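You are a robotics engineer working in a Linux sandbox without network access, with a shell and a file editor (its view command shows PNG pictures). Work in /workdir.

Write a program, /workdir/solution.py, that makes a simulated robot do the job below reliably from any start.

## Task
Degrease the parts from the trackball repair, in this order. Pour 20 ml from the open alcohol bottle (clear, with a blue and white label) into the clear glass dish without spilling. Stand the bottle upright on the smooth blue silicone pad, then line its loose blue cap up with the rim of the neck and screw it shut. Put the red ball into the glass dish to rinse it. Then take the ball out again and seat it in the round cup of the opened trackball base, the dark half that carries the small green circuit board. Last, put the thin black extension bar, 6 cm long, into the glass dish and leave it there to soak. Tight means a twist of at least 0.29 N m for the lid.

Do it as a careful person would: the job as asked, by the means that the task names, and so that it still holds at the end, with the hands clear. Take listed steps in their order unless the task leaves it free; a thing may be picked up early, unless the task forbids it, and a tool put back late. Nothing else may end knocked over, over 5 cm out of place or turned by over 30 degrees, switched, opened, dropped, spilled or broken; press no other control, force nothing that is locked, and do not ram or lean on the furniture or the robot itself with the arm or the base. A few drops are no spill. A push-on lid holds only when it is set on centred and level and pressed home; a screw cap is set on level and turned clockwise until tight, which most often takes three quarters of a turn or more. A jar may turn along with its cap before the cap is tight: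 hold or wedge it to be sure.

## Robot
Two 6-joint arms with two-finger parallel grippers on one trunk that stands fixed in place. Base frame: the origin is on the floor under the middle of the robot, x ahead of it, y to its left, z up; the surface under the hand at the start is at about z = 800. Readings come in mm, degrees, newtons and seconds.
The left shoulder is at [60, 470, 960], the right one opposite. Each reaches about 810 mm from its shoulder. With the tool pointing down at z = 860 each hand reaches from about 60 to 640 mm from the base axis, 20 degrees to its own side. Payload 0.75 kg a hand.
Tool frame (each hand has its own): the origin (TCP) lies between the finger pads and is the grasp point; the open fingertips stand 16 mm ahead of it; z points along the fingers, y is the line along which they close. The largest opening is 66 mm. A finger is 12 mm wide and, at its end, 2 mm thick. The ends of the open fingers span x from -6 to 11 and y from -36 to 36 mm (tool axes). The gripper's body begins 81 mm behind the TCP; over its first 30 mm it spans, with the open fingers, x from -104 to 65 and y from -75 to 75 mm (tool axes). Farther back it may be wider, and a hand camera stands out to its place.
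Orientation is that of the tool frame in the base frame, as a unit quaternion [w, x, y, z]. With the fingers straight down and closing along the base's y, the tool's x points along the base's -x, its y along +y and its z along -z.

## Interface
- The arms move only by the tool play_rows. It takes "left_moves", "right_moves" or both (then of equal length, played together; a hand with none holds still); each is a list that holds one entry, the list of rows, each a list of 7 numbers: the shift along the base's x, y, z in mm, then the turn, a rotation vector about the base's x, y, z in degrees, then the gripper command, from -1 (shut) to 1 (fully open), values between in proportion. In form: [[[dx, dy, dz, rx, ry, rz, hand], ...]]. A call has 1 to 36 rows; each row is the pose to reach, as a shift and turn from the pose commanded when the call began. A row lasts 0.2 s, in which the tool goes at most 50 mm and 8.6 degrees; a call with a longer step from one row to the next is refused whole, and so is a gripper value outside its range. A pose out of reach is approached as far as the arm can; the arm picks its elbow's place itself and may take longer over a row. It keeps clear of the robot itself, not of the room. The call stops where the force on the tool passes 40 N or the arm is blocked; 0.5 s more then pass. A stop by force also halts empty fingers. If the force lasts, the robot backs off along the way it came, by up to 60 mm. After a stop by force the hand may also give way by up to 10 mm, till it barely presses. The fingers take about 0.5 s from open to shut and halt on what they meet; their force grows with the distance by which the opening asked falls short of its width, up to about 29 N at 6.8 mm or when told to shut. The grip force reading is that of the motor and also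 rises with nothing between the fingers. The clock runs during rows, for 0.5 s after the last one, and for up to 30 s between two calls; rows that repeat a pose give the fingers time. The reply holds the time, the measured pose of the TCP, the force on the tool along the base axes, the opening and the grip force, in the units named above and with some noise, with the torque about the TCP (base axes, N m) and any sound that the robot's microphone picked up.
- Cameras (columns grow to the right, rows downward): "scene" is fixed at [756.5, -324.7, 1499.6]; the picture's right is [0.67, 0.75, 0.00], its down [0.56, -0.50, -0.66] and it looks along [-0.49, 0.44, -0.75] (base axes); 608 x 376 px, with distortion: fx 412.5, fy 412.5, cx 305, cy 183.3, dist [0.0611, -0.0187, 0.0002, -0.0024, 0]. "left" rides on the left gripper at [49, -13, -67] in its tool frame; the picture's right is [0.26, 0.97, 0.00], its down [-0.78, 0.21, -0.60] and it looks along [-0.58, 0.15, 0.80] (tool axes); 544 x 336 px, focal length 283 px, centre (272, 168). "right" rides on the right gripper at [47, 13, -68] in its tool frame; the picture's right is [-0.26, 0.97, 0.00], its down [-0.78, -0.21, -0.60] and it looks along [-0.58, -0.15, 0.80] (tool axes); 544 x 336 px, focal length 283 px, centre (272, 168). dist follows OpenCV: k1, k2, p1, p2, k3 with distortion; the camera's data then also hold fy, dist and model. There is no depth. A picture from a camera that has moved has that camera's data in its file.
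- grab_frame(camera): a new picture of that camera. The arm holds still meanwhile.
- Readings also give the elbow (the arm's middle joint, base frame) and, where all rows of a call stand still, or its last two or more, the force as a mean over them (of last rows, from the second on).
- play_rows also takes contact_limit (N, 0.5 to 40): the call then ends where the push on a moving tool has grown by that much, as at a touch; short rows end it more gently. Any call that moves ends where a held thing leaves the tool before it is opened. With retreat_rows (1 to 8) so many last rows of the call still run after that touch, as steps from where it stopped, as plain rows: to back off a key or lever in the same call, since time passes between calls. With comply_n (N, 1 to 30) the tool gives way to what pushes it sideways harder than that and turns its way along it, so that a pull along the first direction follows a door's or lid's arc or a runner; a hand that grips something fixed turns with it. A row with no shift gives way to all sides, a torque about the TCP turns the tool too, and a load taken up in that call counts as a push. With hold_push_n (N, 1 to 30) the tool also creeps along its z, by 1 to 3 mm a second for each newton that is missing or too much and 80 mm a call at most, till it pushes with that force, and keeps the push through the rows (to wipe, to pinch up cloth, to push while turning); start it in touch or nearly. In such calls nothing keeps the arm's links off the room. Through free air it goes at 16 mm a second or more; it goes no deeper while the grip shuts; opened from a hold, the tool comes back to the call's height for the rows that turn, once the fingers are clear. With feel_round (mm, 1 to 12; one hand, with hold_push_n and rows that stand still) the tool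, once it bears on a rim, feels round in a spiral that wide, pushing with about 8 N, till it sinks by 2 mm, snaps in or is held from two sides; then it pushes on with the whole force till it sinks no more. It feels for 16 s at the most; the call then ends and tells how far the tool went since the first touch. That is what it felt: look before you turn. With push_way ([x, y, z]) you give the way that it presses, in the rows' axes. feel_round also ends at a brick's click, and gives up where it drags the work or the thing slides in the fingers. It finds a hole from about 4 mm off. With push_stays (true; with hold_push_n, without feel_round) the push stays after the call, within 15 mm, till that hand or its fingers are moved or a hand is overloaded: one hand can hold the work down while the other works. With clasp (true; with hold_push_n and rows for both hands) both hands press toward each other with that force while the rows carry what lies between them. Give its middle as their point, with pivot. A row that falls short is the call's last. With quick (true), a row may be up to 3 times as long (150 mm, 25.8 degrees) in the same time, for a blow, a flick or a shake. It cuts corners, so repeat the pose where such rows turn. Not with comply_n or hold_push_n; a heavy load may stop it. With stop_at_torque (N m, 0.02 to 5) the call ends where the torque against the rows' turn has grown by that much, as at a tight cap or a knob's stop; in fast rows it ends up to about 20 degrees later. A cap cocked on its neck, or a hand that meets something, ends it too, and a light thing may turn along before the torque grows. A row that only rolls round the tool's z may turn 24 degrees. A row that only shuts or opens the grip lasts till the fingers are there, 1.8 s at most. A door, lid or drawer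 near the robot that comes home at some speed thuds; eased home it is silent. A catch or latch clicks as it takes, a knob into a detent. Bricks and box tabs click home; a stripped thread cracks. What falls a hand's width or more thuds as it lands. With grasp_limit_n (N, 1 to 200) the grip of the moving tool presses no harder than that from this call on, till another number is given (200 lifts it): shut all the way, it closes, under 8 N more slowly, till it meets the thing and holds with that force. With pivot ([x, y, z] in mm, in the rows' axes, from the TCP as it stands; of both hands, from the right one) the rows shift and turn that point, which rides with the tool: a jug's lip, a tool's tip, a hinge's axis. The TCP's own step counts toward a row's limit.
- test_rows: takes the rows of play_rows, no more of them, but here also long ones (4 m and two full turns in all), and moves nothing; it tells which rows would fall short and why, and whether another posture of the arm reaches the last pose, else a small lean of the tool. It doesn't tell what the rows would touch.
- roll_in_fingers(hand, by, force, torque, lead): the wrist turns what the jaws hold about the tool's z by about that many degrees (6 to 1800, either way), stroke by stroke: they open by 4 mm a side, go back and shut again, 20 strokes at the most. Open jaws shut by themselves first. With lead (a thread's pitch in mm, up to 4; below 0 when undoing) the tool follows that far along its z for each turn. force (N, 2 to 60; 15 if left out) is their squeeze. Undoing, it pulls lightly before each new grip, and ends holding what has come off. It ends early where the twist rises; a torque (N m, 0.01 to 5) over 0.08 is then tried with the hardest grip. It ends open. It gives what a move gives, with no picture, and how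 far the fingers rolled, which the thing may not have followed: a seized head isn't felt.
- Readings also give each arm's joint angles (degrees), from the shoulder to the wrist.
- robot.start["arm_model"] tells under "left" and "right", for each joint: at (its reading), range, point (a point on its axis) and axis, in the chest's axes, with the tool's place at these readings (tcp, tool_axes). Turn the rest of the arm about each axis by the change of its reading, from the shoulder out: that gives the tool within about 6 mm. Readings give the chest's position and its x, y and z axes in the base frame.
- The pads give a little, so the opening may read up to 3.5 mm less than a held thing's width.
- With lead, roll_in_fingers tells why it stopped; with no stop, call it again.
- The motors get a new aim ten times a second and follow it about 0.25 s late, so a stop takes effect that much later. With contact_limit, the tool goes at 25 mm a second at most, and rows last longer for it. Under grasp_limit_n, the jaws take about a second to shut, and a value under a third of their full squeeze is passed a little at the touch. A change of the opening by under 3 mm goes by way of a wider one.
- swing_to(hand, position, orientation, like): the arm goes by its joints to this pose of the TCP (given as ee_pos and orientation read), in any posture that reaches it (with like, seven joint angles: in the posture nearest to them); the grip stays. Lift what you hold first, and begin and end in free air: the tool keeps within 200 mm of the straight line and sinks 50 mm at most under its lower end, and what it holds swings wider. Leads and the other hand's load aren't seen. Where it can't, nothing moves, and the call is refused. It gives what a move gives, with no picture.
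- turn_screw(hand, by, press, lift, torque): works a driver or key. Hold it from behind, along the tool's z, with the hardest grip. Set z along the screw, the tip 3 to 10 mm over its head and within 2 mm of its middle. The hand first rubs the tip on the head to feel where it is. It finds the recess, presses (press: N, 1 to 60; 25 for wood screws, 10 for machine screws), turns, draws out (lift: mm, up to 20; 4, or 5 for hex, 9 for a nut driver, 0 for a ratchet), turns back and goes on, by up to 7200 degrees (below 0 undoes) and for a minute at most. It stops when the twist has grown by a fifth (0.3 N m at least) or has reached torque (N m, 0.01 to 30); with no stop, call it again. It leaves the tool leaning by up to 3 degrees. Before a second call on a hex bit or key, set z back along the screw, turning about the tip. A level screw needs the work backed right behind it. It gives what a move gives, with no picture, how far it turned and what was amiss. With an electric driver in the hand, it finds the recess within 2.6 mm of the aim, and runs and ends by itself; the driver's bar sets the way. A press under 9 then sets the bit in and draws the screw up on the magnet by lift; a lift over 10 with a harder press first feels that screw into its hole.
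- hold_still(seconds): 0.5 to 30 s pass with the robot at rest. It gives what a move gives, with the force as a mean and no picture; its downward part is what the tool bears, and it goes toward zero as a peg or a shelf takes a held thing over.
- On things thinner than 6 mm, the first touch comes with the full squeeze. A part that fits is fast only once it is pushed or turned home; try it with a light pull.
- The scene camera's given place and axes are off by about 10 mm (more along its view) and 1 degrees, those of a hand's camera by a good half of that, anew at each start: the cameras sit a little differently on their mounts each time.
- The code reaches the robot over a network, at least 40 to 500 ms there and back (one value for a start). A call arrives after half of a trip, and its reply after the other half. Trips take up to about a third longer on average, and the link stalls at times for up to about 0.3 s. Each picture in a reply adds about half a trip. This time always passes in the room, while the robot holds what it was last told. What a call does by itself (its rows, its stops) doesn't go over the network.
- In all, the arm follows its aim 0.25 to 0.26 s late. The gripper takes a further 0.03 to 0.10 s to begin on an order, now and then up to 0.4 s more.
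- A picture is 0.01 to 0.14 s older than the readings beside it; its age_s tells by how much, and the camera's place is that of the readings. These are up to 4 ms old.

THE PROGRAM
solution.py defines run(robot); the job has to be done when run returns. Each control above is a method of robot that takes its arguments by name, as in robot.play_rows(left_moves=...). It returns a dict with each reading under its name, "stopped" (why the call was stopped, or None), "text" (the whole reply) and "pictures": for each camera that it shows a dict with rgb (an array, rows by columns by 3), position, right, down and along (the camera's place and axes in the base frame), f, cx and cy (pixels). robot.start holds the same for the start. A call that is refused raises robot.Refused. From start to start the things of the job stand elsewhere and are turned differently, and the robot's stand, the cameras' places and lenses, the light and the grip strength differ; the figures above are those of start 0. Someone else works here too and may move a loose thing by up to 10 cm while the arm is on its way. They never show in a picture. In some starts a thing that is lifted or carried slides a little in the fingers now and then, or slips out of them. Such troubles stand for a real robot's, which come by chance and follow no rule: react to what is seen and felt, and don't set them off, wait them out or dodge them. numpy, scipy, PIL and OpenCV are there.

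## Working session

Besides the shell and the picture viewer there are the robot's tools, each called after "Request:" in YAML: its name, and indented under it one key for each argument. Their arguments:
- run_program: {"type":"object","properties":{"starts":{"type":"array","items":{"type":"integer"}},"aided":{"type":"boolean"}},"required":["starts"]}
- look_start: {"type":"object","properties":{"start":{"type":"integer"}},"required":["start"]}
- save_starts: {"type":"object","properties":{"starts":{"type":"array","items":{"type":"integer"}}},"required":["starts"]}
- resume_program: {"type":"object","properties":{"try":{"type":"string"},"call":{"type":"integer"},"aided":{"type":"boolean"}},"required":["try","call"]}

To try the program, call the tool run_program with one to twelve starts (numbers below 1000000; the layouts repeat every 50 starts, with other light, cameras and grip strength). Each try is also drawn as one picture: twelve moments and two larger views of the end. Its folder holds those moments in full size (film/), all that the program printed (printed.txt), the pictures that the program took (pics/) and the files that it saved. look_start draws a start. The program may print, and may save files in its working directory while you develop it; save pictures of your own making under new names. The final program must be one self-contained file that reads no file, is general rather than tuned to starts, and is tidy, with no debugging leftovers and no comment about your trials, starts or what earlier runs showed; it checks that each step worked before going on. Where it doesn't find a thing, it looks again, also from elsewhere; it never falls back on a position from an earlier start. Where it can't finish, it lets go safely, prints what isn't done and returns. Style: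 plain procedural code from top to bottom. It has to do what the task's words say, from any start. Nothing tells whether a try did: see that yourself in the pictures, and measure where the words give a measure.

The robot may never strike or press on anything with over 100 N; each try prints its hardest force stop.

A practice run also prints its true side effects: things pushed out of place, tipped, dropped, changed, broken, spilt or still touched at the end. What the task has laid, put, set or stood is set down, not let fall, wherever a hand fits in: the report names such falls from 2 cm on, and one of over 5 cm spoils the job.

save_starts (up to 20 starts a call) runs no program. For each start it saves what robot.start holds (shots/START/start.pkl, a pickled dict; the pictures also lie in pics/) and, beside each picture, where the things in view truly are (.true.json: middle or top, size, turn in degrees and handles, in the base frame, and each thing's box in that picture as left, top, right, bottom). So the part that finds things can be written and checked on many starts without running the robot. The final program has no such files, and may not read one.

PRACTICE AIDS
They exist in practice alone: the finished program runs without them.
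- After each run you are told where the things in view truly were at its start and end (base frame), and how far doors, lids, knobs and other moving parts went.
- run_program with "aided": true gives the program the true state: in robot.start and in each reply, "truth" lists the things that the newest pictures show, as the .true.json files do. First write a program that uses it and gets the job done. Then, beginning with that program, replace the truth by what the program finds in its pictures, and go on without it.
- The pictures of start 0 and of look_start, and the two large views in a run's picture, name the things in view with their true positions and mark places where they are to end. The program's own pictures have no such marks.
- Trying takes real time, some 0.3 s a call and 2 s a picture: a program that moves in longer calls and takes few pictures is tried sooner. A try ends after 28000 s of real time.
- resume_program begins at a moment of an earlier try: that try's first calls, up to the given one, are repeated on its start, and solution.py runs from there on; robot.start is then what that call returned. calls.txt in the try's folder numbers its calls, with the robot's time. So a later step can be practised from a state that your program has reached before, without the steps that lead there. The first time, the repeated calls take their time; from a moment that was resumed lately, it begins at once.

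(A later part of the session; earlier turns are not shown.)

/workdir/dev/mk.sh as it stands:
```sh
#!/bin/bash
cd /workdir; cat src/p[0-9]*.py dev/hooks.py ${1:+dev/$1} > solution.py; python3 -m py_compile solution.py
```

```bash
cd /workdir; cat src/p5_pour.py src/p6_cap.py
```

```text
# ---------------------------------------------------------------- pouring

DOSE, SHORTFALL, AFTERFLOW = 20.0, 2.0, 0.8
DISH_FLOOR, DISH_BORE, DISH_DEPTH = 3.8, 39.5, 18.4
BORE, BOTTLE_FLOOR = 21.0, 1.5
LIP_HEAD = 2.3  # how far the liquid stands over the lip when the flow has died down
WINDOW = 86.0  # the gap between the ends of the label
ROUND, LEVELS = np.arange(0, 360, 3.0), np.arange(28, 70, 0.2)


def within(angles, middle, half):
    return abs((angles - middle + 180) % 360 - 180) < half


def unrolled(view, heights):
    """The bottle's wall as a picture (rows are heights, columns go round), and which columns show."""
    foot = place_of("bottle")
    pixels = project(view, foot + np.array([circle(BOTTLE_RADIUS - 0.7, height, ROUND) for height in heights]))
    shown = within(ROUND, heading_of(view["place"] - foot), 60) & (sample(view["free"], pixels).min(0) > 0.99)
    return sample(view["rgb"], pixels), shown


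def window_votes(view):
    """For each direction round the bottle, how well a gap in the label there agrees with a view."""
    wall, shown = unrolled(view, np.linspace(BAND[0] + 3, BAND[1] - 3, 4))
    bare = np.where(np.median(tint(wall, BLUE), 0) < 0.17, 1, -1) * shown
    return np.array([bare[within(ROUND, middle, WINDOW / 2)].sum() for middle in ROUND])


def level_votes(view, window):
    """For each height, the signs of the liquid's rim: a straight bright line, or an edge with light above it."""
    wall, shown = unrolled(view, LEVELS)
    shown &= within(ROUND, window, WINDOW / 2 - 5)
    if shown.sum() < 7:
        return 0
    light = np.log(wall[:, shown].mean(2) + 10)
    edge, line = (gaussian_filter1d(light - light.mean(0), 2.5, axis=0, order=k) for k in (1, 2))
    return np.maximum(np.percentile(edge - 5 * line, 30, axis=1), 0) * min(shown.sum() / 14, 1)


def level_plans(target, headings):
    """Poses from which a hand's camera looks at the bottle's side, a little from above."""
    for heading in headings:
        eye = target + 165 * about_z(heading) @ about_y(-22)[:, 0]
        for lean, swing in ((34, 0), (24, 0), (50, 0), (50, 25), (50, -25)):
            axes = facing(heading + 180 + swing, lean)
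            for side in ("right", "left"):
                mount, mount_axes = state["mount"][side]
                x, y, z = (target - eye) @ axes @ mount_axes
                if abs(x) < 0.55 * z and -0.4 * z < y < 0.15 * z:
                    yield side, [(eye - axes @ mount, axes)], heading


def measure_fill():
    """How many ml the standing bottle holds, read through the gap in its label."""
    target = locate("bottle") + 50 * UP
    windows, levels, tried = np.zeros(len(ROUND)), np.zeros(len(LEVELS)), []
    for lead in (3.5, 3, 2.5, 2.2, 2, 1.8, 1.6):
        window = state.get("window", bearing("right", target) + 180)
        headings = sorted(window + np.array([0, 20, -20, 35, -35, 50, -50, 58, -58, 66, -66, 75, -75]),
                          key=lambda heading: within(np.array(tried), heading, 12).sum())
        side, (pose,), heading = choose(level_plans(target, headings))
        park(OTHER[side])
        set_opening(side, OPENING)
        travel(side, *pose)
        view = look(side)
        confirm(view, "bottle")
        tried.append(heading)
        windows += window_votes(view)
        state["window"] = ROUND[windows.argmax()]
        levels += level_votes(view, state["window"])
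        level = LEVELS[levels.argmax()]
        if levels.max() > max(0.006, lead * levels[abs(LEVELS - level) > 3].max()):
            return np.pi * BORE**2 * (level - BOTTLE_FLOOR) / 1000
    raise Trouble("the level in the bottle cannot be read")


def tilt_that_leaves(volume):
    """The tilt at which the bottle can hold no more than so many ml."""
    heights = np.arange(BOTTLE_FLOOR, BOTTLE_HEIGHT, 0.1)
    bores = np.interp(heights, [70, 75, 80, 90, 93], [BORE, 20, 17.5, 12, 10.2])
    tilts = np.radians(np.arange(92, 45, -0.25))[:, None]
    depths = ((BOTTLE_HEIGHT - heights) * np.cos(tilts) + LIP_HEAD) / np.sin(tilts) - bores[-1]
    wet = np.clip(depths / bores, -1, 1)
    volumes = (bores**2 * (np.arccos(-wet) + wet * np.sqrt(1 - wet**2))).sum(1) * 0.1 / 1000
    return np.interp(volume, volumes, np.degrees(tilts[:, 0]))


def take_bottle(lean):
    """Grasp the bottle from the side, by choice with the fingers at this lean, and lift it."""
    place = locate("bottle") + MIDDLE["bottle"] * UP
    poses = [(place, facing(bearing("right", place) + swing, lean))
             for lean in (lean, 55, 64, 72, 45) for swing in (30, 25, 35, 20, 45, 15, 55, 10, 65, -30, -45)]
    _, (_, (place, axes)) = choose((("right", [approach(*pose), pose]) for pose in poses), but=["bottle"])
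    state["things"]["bottle"] = place_of("bottle"), about_z(heading_of(axes[:, 2]))
    grasp("right", "bottle", place, axes)
    lift("right", 30)
    if check_hold("right") > 8:
        raise Trouble("the bottle slid in the fingers")


def tipping(mouth, heading, tilt, lifted=True):
    """The tool pose that tips the held bottle toward a heading, its mouth over a place, clear of the dish's rim."""
    axes = about_z(heading) @ about_y(tilt)
    height = TABLE + lifted * (28.5 + 13 * axes[2, 2]) + BOTTLE_HEIGHT * axes[2, 2] - BOTTLE_RADIUS * axes[2, 0]
    middle = at_height(mouth, height) - (BOTTLE_HEIGHT - MIDDLE["bottle"]) * axes[:, 2]
    return holding_at("right", middle, axes @ state["held"]["right"]["pose"][1].T)


def bottle_now():
    """The held bottle's mouth, heading and tilt."""
    foot, axes = held_pose("right")
    heading = heading_of(np.cross(axes[:, 1], UP))
    return foot + BOTTLE_HEIGHT * axes[:, 2], heading, np.degrees(np.arctan2(-axes[2, 0], axes[2, 2]))


def bottle_path(*stations):
    """Tool poses that take the held bottle through stations (mouth, heading, tilt)."""
    return [tipping(*(a + (b - a) * share for a, b in zip(start, end)))
            for start, end in zip((bottle_now(), *stations), stations) for share in np.linspace(0, 1, 7)[1:]]


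def pour_plans(dish):
    """The heading changes only while the bottle is tipped, when the wrist is well bent."""
    for swing in (0, 10, -10, 20, -20, 30, -30):
        heading = bearing("left", dish) + 90 + swing
        mouth = dish - 5 * about_z(heading)[:, 0]
        path = bottle_path((mouth, bottle_now()[1], 45), (mouth, heading, 55), (mouth, heading, 65))
        yield "right", path + [tipping(mouth, heading, 85)], mouth, heading


def spot_on_pad():
    """Where the bottle is to stand: in the pad's middle, or nearer if that is a long reach for the right arm."""
    pad = at_height(locate("pad"), MAT)
    inward = at_height(SHOULDER["right"] - pad, 0)
    return pad + np.clip(length(inward) - 705, 0, 30) * unit(inward)


def stand_plans(foot):
    mouth, _, tilt = bottle_now()
    for swing in (30, 25, 35, 20, 45, 15, 55, 10, 0):
        heading = bearing("right", foot) + swing
        path = bottle_path((mouth, heading, min(tilt, 45)), (foot, heading, 0))
        yield "right", path + [tipping(foot, heading, 0, lifted=False)], heading


def stand_bottle(foot):
    """Right the held bottle and stand it on the bench."""
    _, path, heading = choose(stand_plans(foot), but=["bottle"])
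    move("right", path[:-1], 15, 4)
    check_hold("right")
    state["window"] += heading - heading_of(state["held"]["right"]["from"][1][:, 2])
    set_down("right", foot + MIDDLE["bottle"] * UP, tipping(foot, heading, 0)[1])
    release("right")
    draw_back("right")


def watch_tilt():
    """See with both hands' cameras how the bottle really lies; the view from the side counts most."""
    check_hold("right")
    held, tool_axes = held_pose("right"), tool_pose("right")[1]
    seen, _, _ = fit_pose(look("left"), "bottle", held, [3, 1, 3, 0.3, 4, 0.3], tool_axes, (6, 3, 1.5, 1))
    if length(turn_between(seen[1], held[1])) > 4:
        raise Trouble("the cameras disagree on the bottle's tilt")
    axes = turn(0.25 * turn_between(seen[1], held[1])) @ seen[1]
    note_hold("right", (grip_point("bottle", seen) - MIDDLE["bottle"] * axes[:, 2], axes))
    return bottle_now()[2]


def dish_fill(dish):
    """How many ml the left camera sees in the dish, by how far under the bright rim the liquid meets the far wall."""
    view, heights = look("left"), np.arange(4.5, 27, 0.1)
    high, low = heights > 17, heights < 11.5
    arc = heading_of(dish - view["place"]) + np.arange(-60, 11, 2.0)
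    pixels = project(view, dish + np.array([circle(DISH_BORE, height, arc) for height in heights]))
    wall = np.log(sample(view["rgb"], pixels).mean(2) + 10)
    wall = wall[:, wall[high].max(0) > np.percentile(wall[high].max(0), 75) - 0.3]
    rim = heights[high][gaussian_filter1d(np.median(wall, 1), 12, order=2, mode="nearest")[high].argmin()]
    levels = heights[gaussian_filter1d(wall, 4, axis=0, order=1)[low].argmin(0)]
    if np.mean(abs(levels - np.median(levels)) < 0.8) < 0.5:
        return 0.0
    return np.pi * DISH_BORE**2 * (DISH_DEPTH - rim + np.median(levels)) / 1000


def trickle(dish, volume, steepest):
    """Tip the bottle on by the wrist alone, which moves smoothly, until the dish shows so many ml."""
    seen = [0.0, 0.0]
    for _ in range(28):
        seen.append(dish_fill(dish))
        if np.median(seen[-3:]) >= volume:
            return
        q = joints_near("right", *state["aim"]["right"], read_joints("right"))
        q[4] += 0.15 * (bottle_now()[2] < steepest)
        if not play("right", [linkage("right", q)[:2]] * 3):
            raise Trouble("the right arm was stopped while pouring")


def tip_out(dish, poured, leeway):
    """Tip the held bottle until the dish shows the dose, but at most some leeway past the tilt that should give it."""
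    _, path, mouth, heading = choose(pour_plans(dish), but=["bottle"])
    move("right", path[:-1], 15, 4)
    target = at_height(mouth - 45 * about_z(heading)[:, 0], TABLE + 55)
    poses = [aiming("left", target, facing(heading - 90 + swing, lean), distance)
             for swing in (-22, -10, 0, 15) for distance in (215, 245, 275) for lean in (34, 42)]
    _, (pose,) = choose((("left", [pose]) for pose in poses), but=["bottle"])
    travel("left", *pose)
    view = look("left")
    mouth = mouth + confirm(view, "dish")
    (dish, _), _, _ = fit_pose(view, "dish", state["things"]["dish"], [3, 3, 3, 0, 0, 0], reaches=(4, 2, 1.5))
    mark = DOSE - AFTERFLOW
    if poured > DOSE / 2:
        mark += np.clip(np.median([dish_fill(dish) for _ in range(3)]) - poured, -1.0, 1.5)
    tilt = tilt_that_leaves(state["fill"] - DOSE)
    watch_tilt()
    for stage in (tilt - 9, tilt - 3.5):
        move("right", [tipping(mouth, heading, step) for step in np.linspace(bottle_now()[2], stage, 7)[1:]], 5, 0.6)
        watch_tilt()
    move("right", [tipping(mouth, heading, tilt - 1.2)], 5, 0.6)
    trickle(dish, mark, tilt + leeway)
    move("right", [tipping(mouth, heading, 60)], 10, 3)
    park("left")


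def pour():
    """Pour until the level in the bottle has sunk by the dose."""
    for leeway in (1.6, 2.5, 3.4, 4.3):
        fill = measure_fill()
        poured = state.setdefault("fill", fill) - fill
        if poured > DOSE - SHORTFALL:
            print("Poured %.1f ml." % poured)
            return
        foot, dish = spot_on_pad(), locate("dish")
        take_bottle(np.clip(apart(dish, SHOULDER["right"]) / 5 - 40, 57, 72))
        tip_out(dish, poured, leeway)
        stand_bottle(foot)
    raise Trouble("too little comes out of the bottle")


def stand_on_pad():
    """Make sure that the bottle stands well within the pad."""
    for _ in range(3):
        foot = spot_on_pad()
        if apart(locate("bottle"), foot) < 10:
            return
        take_bottle(60)
        stand_bottle(foot)
    raise Trouble("the bottle does not stay on the pad")


# ---------------------------------------------------------------- the cap

CAP_DEPTH = 12.0  # how far the cap's middle is held ahead of the grasp point
CAP_SEAT = BOTTLE_HEIGHT - 10  # where its rim rests on the thread
THREAD_PITCH = 3.0
TIGHT = 0.29


def take_cap():
    locate("cap", "left")
    point = grip_point("cap")
    turns = [facing(bearing("left", point) + swing, lean)
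             for lean in (8, 15, 22, 30, 38) for swing in (0, 30, -30, 70, -70)]
    poses = [(point - CAP_DEPTH * axes[:, 2], axes) for axes in turns]
    _, (_, pose) = choose((("left", [approach(*pose), pose]) for pose in poses), GRIP_OPENING["cap"], ["cap"], 12)
    grasp("left", "cap", *pose)
    lift("left", 15)
    check_hold("left")


def steady_bottle():
    """Hold the standing bottle with nearly level fingers, which leaves room for the other hand above."""
    foot = place_of("bottle")
    turns = [facing(bearing("right", foot) + swing, 85) for swing in (25, 32, 18, 40, -25, -35, 50)]
    poses = [(foot + 67 * UP + 3 * axes[:, 2], axes) for axes in turns]
    _, (_, pose) = choose((("right", [approach(*pose), pose]) for pose in poses), but=["bottle", "cap"])
    grasp("right", "bottle", *pose)


def cap_over_neck(height):
    """The left hand's pose that holds the cap level on the bottle's axis, its rim at a height over the foot."""
    foot, axes = held_pose("right")
    relative = state["held"]["left"]["pose"][1]
    tool_axes = about_z(bearing("left", foot) + 15 - heading_of(np.cross(relative[1], UP))) @ relative.T
    return holding_at("left", foot + (height + MIDDLE["cap"]) * axes[:, 2], tool_axes)


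def line_up():
    """See in one picture where the cap sits in the fingers and where the neck is below it."""
    check_hold("left")
    view = look("left")
    fingers = robot_parts(view, ["left"])
    (rim, axes), _, _ = fit_pose(mask_view(view, fingers), "cap", held_pose("left"), [3, 3, 3, 1, 5, 0],
                                 tool_pose("left")[1])
    note_hold("left", (rim, axes))
    mask_view(view, fingers + [rim + CAP @ axes.T], 9)
    pose, support, _ = best_fit(view, "neck", (held_pose("right")[0], np.eye(3)), circle(5, 0)[::6],
                                [3, 3, 0, 0, 0, 0], np.eye(3), (4, 2, 1, 1))
    if support < 0.25:
        raise Trouble("the neck cannot be seen under the cap")
    note_hold("right", pose)


def set_cap_on():
    """Line the held cap up with the rim of the neck and lower it, circling if it rests on the rim."""
    travel("left", *cap_over_neck(BOTTLE_HEIGHT + 24), speed=20)
    for _ in range(4):
        move("left", [cap_over_neck(BOTTLE_HEIGHT + 16)], 6)
        line_up()
        for height in (11, 7, 3):
            move("left", [cap_over_neck(BOTTLE_HEIGHT + height)], 3)
        for radius in (0, 1.7, 3):
            place, axes = cap_over_neck(BOTTLE_HEIGHT - 3.5)
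            ring = circle(radius, 0, np.arange(0, 390 * bool(radius), 30))
            move("left", [(place + step, axes) for step in ring] + [cap_over_neck(BOTTLE_HEIGHT - 6)], 3, free=False)
            if (held_pose("left")[0] - held_pose("right")[0])[2] < BOTTLE_HEIGHT - 3 and grips("left", "cap"):
                move("left", [cap_over_neck(CAP_SEAT - 1.5)], 3, free=False)
            if (held_pose("left")[0] - held_pose("right")[0])[2] < BOTTLE_HEIGHT - 5.5:
                release("left")
                state["turned"] = 0
                return
        move("left", [cap_over_neck(BOTTLE_HEIGHT + 24)], 8)
    raise Trouble("the cap does not go onto the neck")


def twist():
    return state["reading"]["left_wrist_torque"][2]


def screw_stroke(middle):
    """Take a fresh grip on the cap and turn it clockwise as far as the wrist goes. True once it is tight."""
    def hand(angle, press=0.0):
        sunk = THREAD_PITCH * min(state.setdefault("turned", 0), 300) / 360
        return middle + (CAP_DEPTH - sunk - press) * UP, facing(bearing("left", middle) + 148 - angle)

    move("left", [(hand(0)[0], about_z(angle) @ facing(bearing("left", middle))) for angle in
                  np.linspace(-read_joints("left")[5], 158, 8)], 10, 8)
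    settle("left", *hand(-8), 1.0)
    move("left", [hand(0)])
    idle = twist()
    set_opening("left", 0)
    if not grips("left", "cap"):
        raise Trouble("the cap is not on the neck")
    angle, firm = 0, 0
    while angle < 305 and twist() - idle < 1.65 * TIGHT and firm < 4:
        step = 3 if twist() - idle > 0.3 * TIGHT else 10
        angle += step
        state["turned"] += step
        move("left", [hand(angle, 2.5)], 10, 8, free=False)
        firm = firm + 1 if twist() - idle > 1.2 * TIGHT else 0
    tight = twist() - idle > 1.2 * TIGHT
    move("left", [hand(angle - 1)], free=False)
    set_opening("left", GRIP_OPENING["cap"])
    return tight


def cap_on_bottle():
    """The cap's height over the bottle's foot and its tilt, if it is seen on the neck."""
    foot = locate("bottle")
    turns = [facing(bearing("right", foot) + swing, lean) for swing in (0, 20, -20) for lean in (25, 35)]
    side, (pose,) = choose(("right", [aiming("right", foot + 90 * UP, axes, 175)]) for axes in turns)
    park("left")
    travel(side, *pose)
    view = look(side)
    confirm(view, "bottle")
    foot = place_of("bottle")
    if np.median(tint(sample(view["rgb"], project(view, foot + circle(7, BOTTLE_HEIGHT - 1))), BLUE)) < 0.15:
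        return None
    (rim, axes), _, _ = fit_pose(view, "cap", (foot + CAP_SEAT * UP, np.eye(3)), [0.5, 0.5, 3, 4, 4, 0])
    return rim[2] - foot[2], np.degrees(np.arccos(min(axes[2, 2], 1)))


def screw_cap():
    if cap_on_bottle() is None:
        take_cap()
        waiting = place_of("bottle") + 130 * unit(at_height(SHOULDER["left"] - place_of("bottle"), 0))
        travel("left", at_height(waiting, TRAVEL_HEIGHT), tool_pose("left")[1], speed=20)
    steady_bottle()
    if "left" in state["held"]:
        set_cap_on()
    foot, axes = held_pose("right")
    middle = foot + (CAP_SEAT + MIDDLE["cap"]) * axes[:, 2]
    if apart(tool_pose("left")[0], middle) > 30:
        set_opening("left", GRIP_OPENING["cap"])
        travel("left", middle + 40 * UP, facing(bearing("left", middle)))
    if not any(screw_stroke(middle) for _ in range(3)):
        raise Trouble("the cap does not tighten")
    state["things"].pop("cap", None)
    park("left")
    release("right")
    draw_back("right")
    seat = cap_on_bottle()
    if seat is None or seat[0] > CAP_SEAT + 1.5 or seat[1] > 7:
        raise Trouble("the cap does not sit square on the neck")
```

```bash
cd /workdir; cat src/p7_parts.py; dev/mk.sh; ls runs | tail -20
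```

```text
# ---------------------------------------------------------------- the ball and the bar

BALL_DEPTH = 10.0  # how far the ball's middle is held ahead of the grasp point
MEETING = np.array([280, 0, TABLE + 75])  # where one hand passes the ball to the other


def tip_drop(axes, ahead):
    """How far the fingertips reach below a point that lies so far ahead of the grasp point."""
    return (16 - ahead) * -axes[2, 2] + 6 * abs(axes[2, 0])


def overlook(point, axes):
    """A point from which the hand's camera sees another point past the held ball."""
    return point + 42 * UP - 88 * at_height(axes[:, 2], 0)


def ball_plans(side, point):
    for lean in (0, 10, 20, 28, 35, 41, 46, 50, 54):
        for swing in (0, 35, -35, 70, -70):
            axes = facing(bearing(side, point) + swing, lean)
            pose = point - BALL_DEPTH * axes[:, 2], axes
            yield side, [pose, (overlook(*pose), axes), (pose[0] + 30 * UP, axes)], lean


def handiest(name, *chores):
    """A plan for each chore, all for the hand that does them most easily; None if neither can do them all.

    A chore gives a hand's plans, each with its awkwardness as the third entry.
    """
    options = [[best_plan(chore(side), GRIP_OPENING[name], [name], 14) for chore in chores]
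               for side in ("right", "left")]
    options = [option for option in options if all(room > 3 for _, room in option)]
    if not options:
        return None
    return [plan for plan, _ in max(options, key=lambda option: min(room - plan[2] / 4 for plan, room in option))]


def hand_over(giver):
    """Pass the ball to the other hand, whose fingers close across those of the first."""
    taker, way = OTHER[giver], -np.sign(SHOULDER[giver][1])
    carry(giver, MEETING, facing(90 * way, 65))
    check_hold(giver)
    axes = facing(-90 * way, 65, 90 * way)
    ball = grip_point("ball", held_pose(giver)) - BALL_RADIUS * UP, np.eye(3)
    set_opening(taker, OPENING - 12)
    travel(taker, grip_point("ball", ball) - 75 * axes[:, 2], axes)
    for distance in (40, BALL_DEPTH):
        ball, support, _ = fit_pose(look(taker), "ball", ball, [3, 3, 3, 0, 0, 0])
        if support < LEAST_SUPPORT["ball"]:
            raise Trouble("the ball cannot be seen in the other hand")
        move(taker, [(grip_point("ball", ball) - distance * axes[:, 2], axes)], 6)
    settle(taker, grip_point("ball", ball) - BALL_DEPTH * axes[:, 2], axes, 2)
    set_opening(taker, 0)
    if not grips(taker, "ball"):
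        raise Trouble("the fingers missed the ball")
    state["held"][taker] = state["held"].pop(giver)
    note_hold(taker, ball)
    set_opening(giver, OPENING - 12)
    place, axes = tool_pose(giver)
    move(giver, [(place - 65 * axes[:, 2], axes)], 8)
    park(giver)


def move_ball(goal, target):
    """Take the ball to a point over a target, with one hand if one reaches both."""
    chores = [partial(ball_plans, point=point) for point in (grip_point("ball"), goal + 10 * UP)]
    plans = handiest("ball", *chores) or [plan for chore in chores for plan in handiest("ball", chore) or []]
    if len(plans) < 2:
        raise Trouble("the ball or the %s is out of reach" % target)
    (picker, (pick, *_), _), (side, ((_, axes), *_), _) = plans
    grasp(picker, "ball", *pick)
    lift(picker, 28)
    if picker != side:
        hand_over(picker)
    carry(side, overlook(goal, axes), axes)
    goal = goal + confirm(look(side), target)
    if target == "base":
        goal = goal + (tip_drop(axes, BALL_DEPTH) + 0.5) * UP
    move(side, [holding_at(side, goal + 28 * UP, axes)], 15)
    set_down(side, goal, axes)
    release(side)
    draw_back(side)
    locate(target, side)
    locate("ball", side)


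def in_dish(name):
    place, axes = state["things"][name]
    return length((place + SOLIDS[name] @ axes.T - place_of("dish"))[:, :2]).max() < DISH_RADIUS + 3


def in_cup():
    return length(place_of("ball") - place_of("base") - CUP_FLOOR * UP) < 11


def rinse_ball():
    dish = locate("dish")
    locate("ball")
    if not in_dish("ball"):
        move_ball(dish + (DISH_FLOOR + BALL_RADIUS) * UP, "dish")
    if not in_dish("ball"):
        raise Trouble("the ball is not in the dish")


def seat_ball():
    base = locate("base")
    locate("ball")
    if not in_cup():
        move_ball(base + (CUP_FLOOR + BALL_RADIUS) * UP, "base")
    if not in_cup():
        raise Trouble("the ball is not in the cup")


def bar_plans(side):
    """Grasps across the bar. The fingers may meet it a little askew, and then turn it as they close."""
    place, bar_axes = state["things"]["bar"]
    choices = [(lean + 0.7 * abs(skew) + 0.4 * abs(roll), lean, skew, roll)
               for lean in range(0, 46, 5) for skew in (0, 9, -9, 18, -18) for roll in (0, 12, -12, 24, -24)]
    for awkwardness, lean, skew, roll in sorted(choices):
        for end in (0, 180):
            axes = facing(heading_of(bar_axes[:, 0]) + end + skew + roll, lean, roll)
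            pose = place + tip_drop(axes, 13) * UP - 13 * axes[:, 2], axes
            yield side, [pose, approach(*pose), (pose[0] + 45 * UP, axes)], awkwardness


def laying_plans(side, point):
    """Poses that lay the held bar level, or else with one end first, which stands the hand more upright."""
    relative = state["held"][side]["pose"][1]
    for pitch in (0, 7, 14, 21):
        for swing in (-30, 0, -50, 30, -70, 50, 70):
            axes = about_z(bearing(side, point) + swing - heading_of(np.cross(relative[1], UP))) @ relative.T
            axes = turn(pitch * unit(np.cross(UP, axes[:, 2]) + 1e-6)) @ axes
            pose = holding_at(side, point + 0.5 * pitch * UP, axes)
            yield side, [pose, approach(*pose), (pose[0] + 40 * UP, axes)], point + 0.5 * pitch * UP


def move_bar(goal):
    plans = handiest("bar", bar_plans, partial(ball_plans, point=goal + 25 * UP))
    if plans is None:
        raise Trouble("no hand reaches both the bar and the dish")
    side, ((place, axes), *_), _ = plans[0]
    grasp(side, "bar", place - 1.5 * UP, axes)
    along = unit(np.cross(axes[:, 1], UP))
    bar_axes = np.c_[along, axes[:, 1], np.cross(along, axes[:, 1])]
    note_hold(side, (grip_point("bar", held_pose(side)) - BAR_RADIUS * bar_axes[:, 2], bar_axes))
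    lift(side, 20)
    check_hold(side)
    _, ((_, axes), *_), goal = choose(laying_plans(side, goal), GRIP_OPENING["bar"], enough=7)
    carry(side, goal + 35 * UP, axes)
    set_down(side, goal + confirm(look(side), "dish"), axes)
    release(side)
    draw_back(side)
    locate("dish", side)
    locate("bar", side)


def soak_bar():
    dish = locate("dish")
    locate("bar")
    if not in_dish("bar"):
        move_bar(dish + (DISH_FLOOR + BAR_RADIUS) * UP)
    if not in_dish("bar"):
        raise Trouble("the bar is not in the dish")


# ---------------------------------------------------------------- the job

def put_back(side):
    """Set down what a hand holds where it was taken from."""
    held = state["held"][side]
    name, (point, axes) = held["name"], held["from"]
    held["going back"] = True
    shift = grip_point(name, held_pose(side)) - point
    if grips(side, name) and (shift[2] > 6 or length(shift) > 30):
        if name == "bottle":
            return stand_bottle(point - MIDDLE[name] * UP)
        carry(side, point + 30 * UP, axes)
        set_down(side, point, axes)
    release(side)
    draw_back(side)


def clear_hands():
    """Let go of everything safely and park both arms."""
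    for side in SIDES:
        if side not in state["held"]:
            set_opening(side, max(state["opening"][side], gap(side) + 15))
    park("left")
    for side in ("right", "left"):
        if side in state["held"]:
            put_back(side)
        park(side)
        set_opening(side, OPENING)


def attempt(step, tries):
    """Try a step until it works. Returns None, or what went wrong the last time."""
    for _ in range(tries):
        try:
            return step()
        except (Trouble, ValueError, state["robot"].Refused) as trouble:
            reason = str(trouble)
            print("Setback: %s." % reason)
            if step is not clear_hands and attempt(clear_hands, 3):
                break
    return reason


def run(robot):
    begin(robot)
    steps = [("look over the bench", survey),
             ("pour 20 ml into the glass dish", pour),
             ("stand the bottle on the pad", stand_on_pad),
             ("screw the cap shut", screw_cap),
             ("rinse the ball in the dish", rinse_ball),
             ("seat the ball in the trackball's cup", seat_ball),
             ("leave the bar in the dish", soak_bar),
             ("take the hands clear", clear_hands)]
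    for number, (_, step) in enumerate(steps):
        reason = attempt(step, 5)
        if reason:
            print("Not done, because %s: %s." % (reason, "; ".join(what for what, _ in steps[number:])))
            return
    print("The job is done.")
029_start108
029_start109
029_start110
030_start100
030_start104
030_start108
031_start103
031_start104
031_start106
031_start113
031_start116
031_start120
031_start125
031_start139
032_start106
032_start117
032_start118
032_start126
032_start132
032_start139
```

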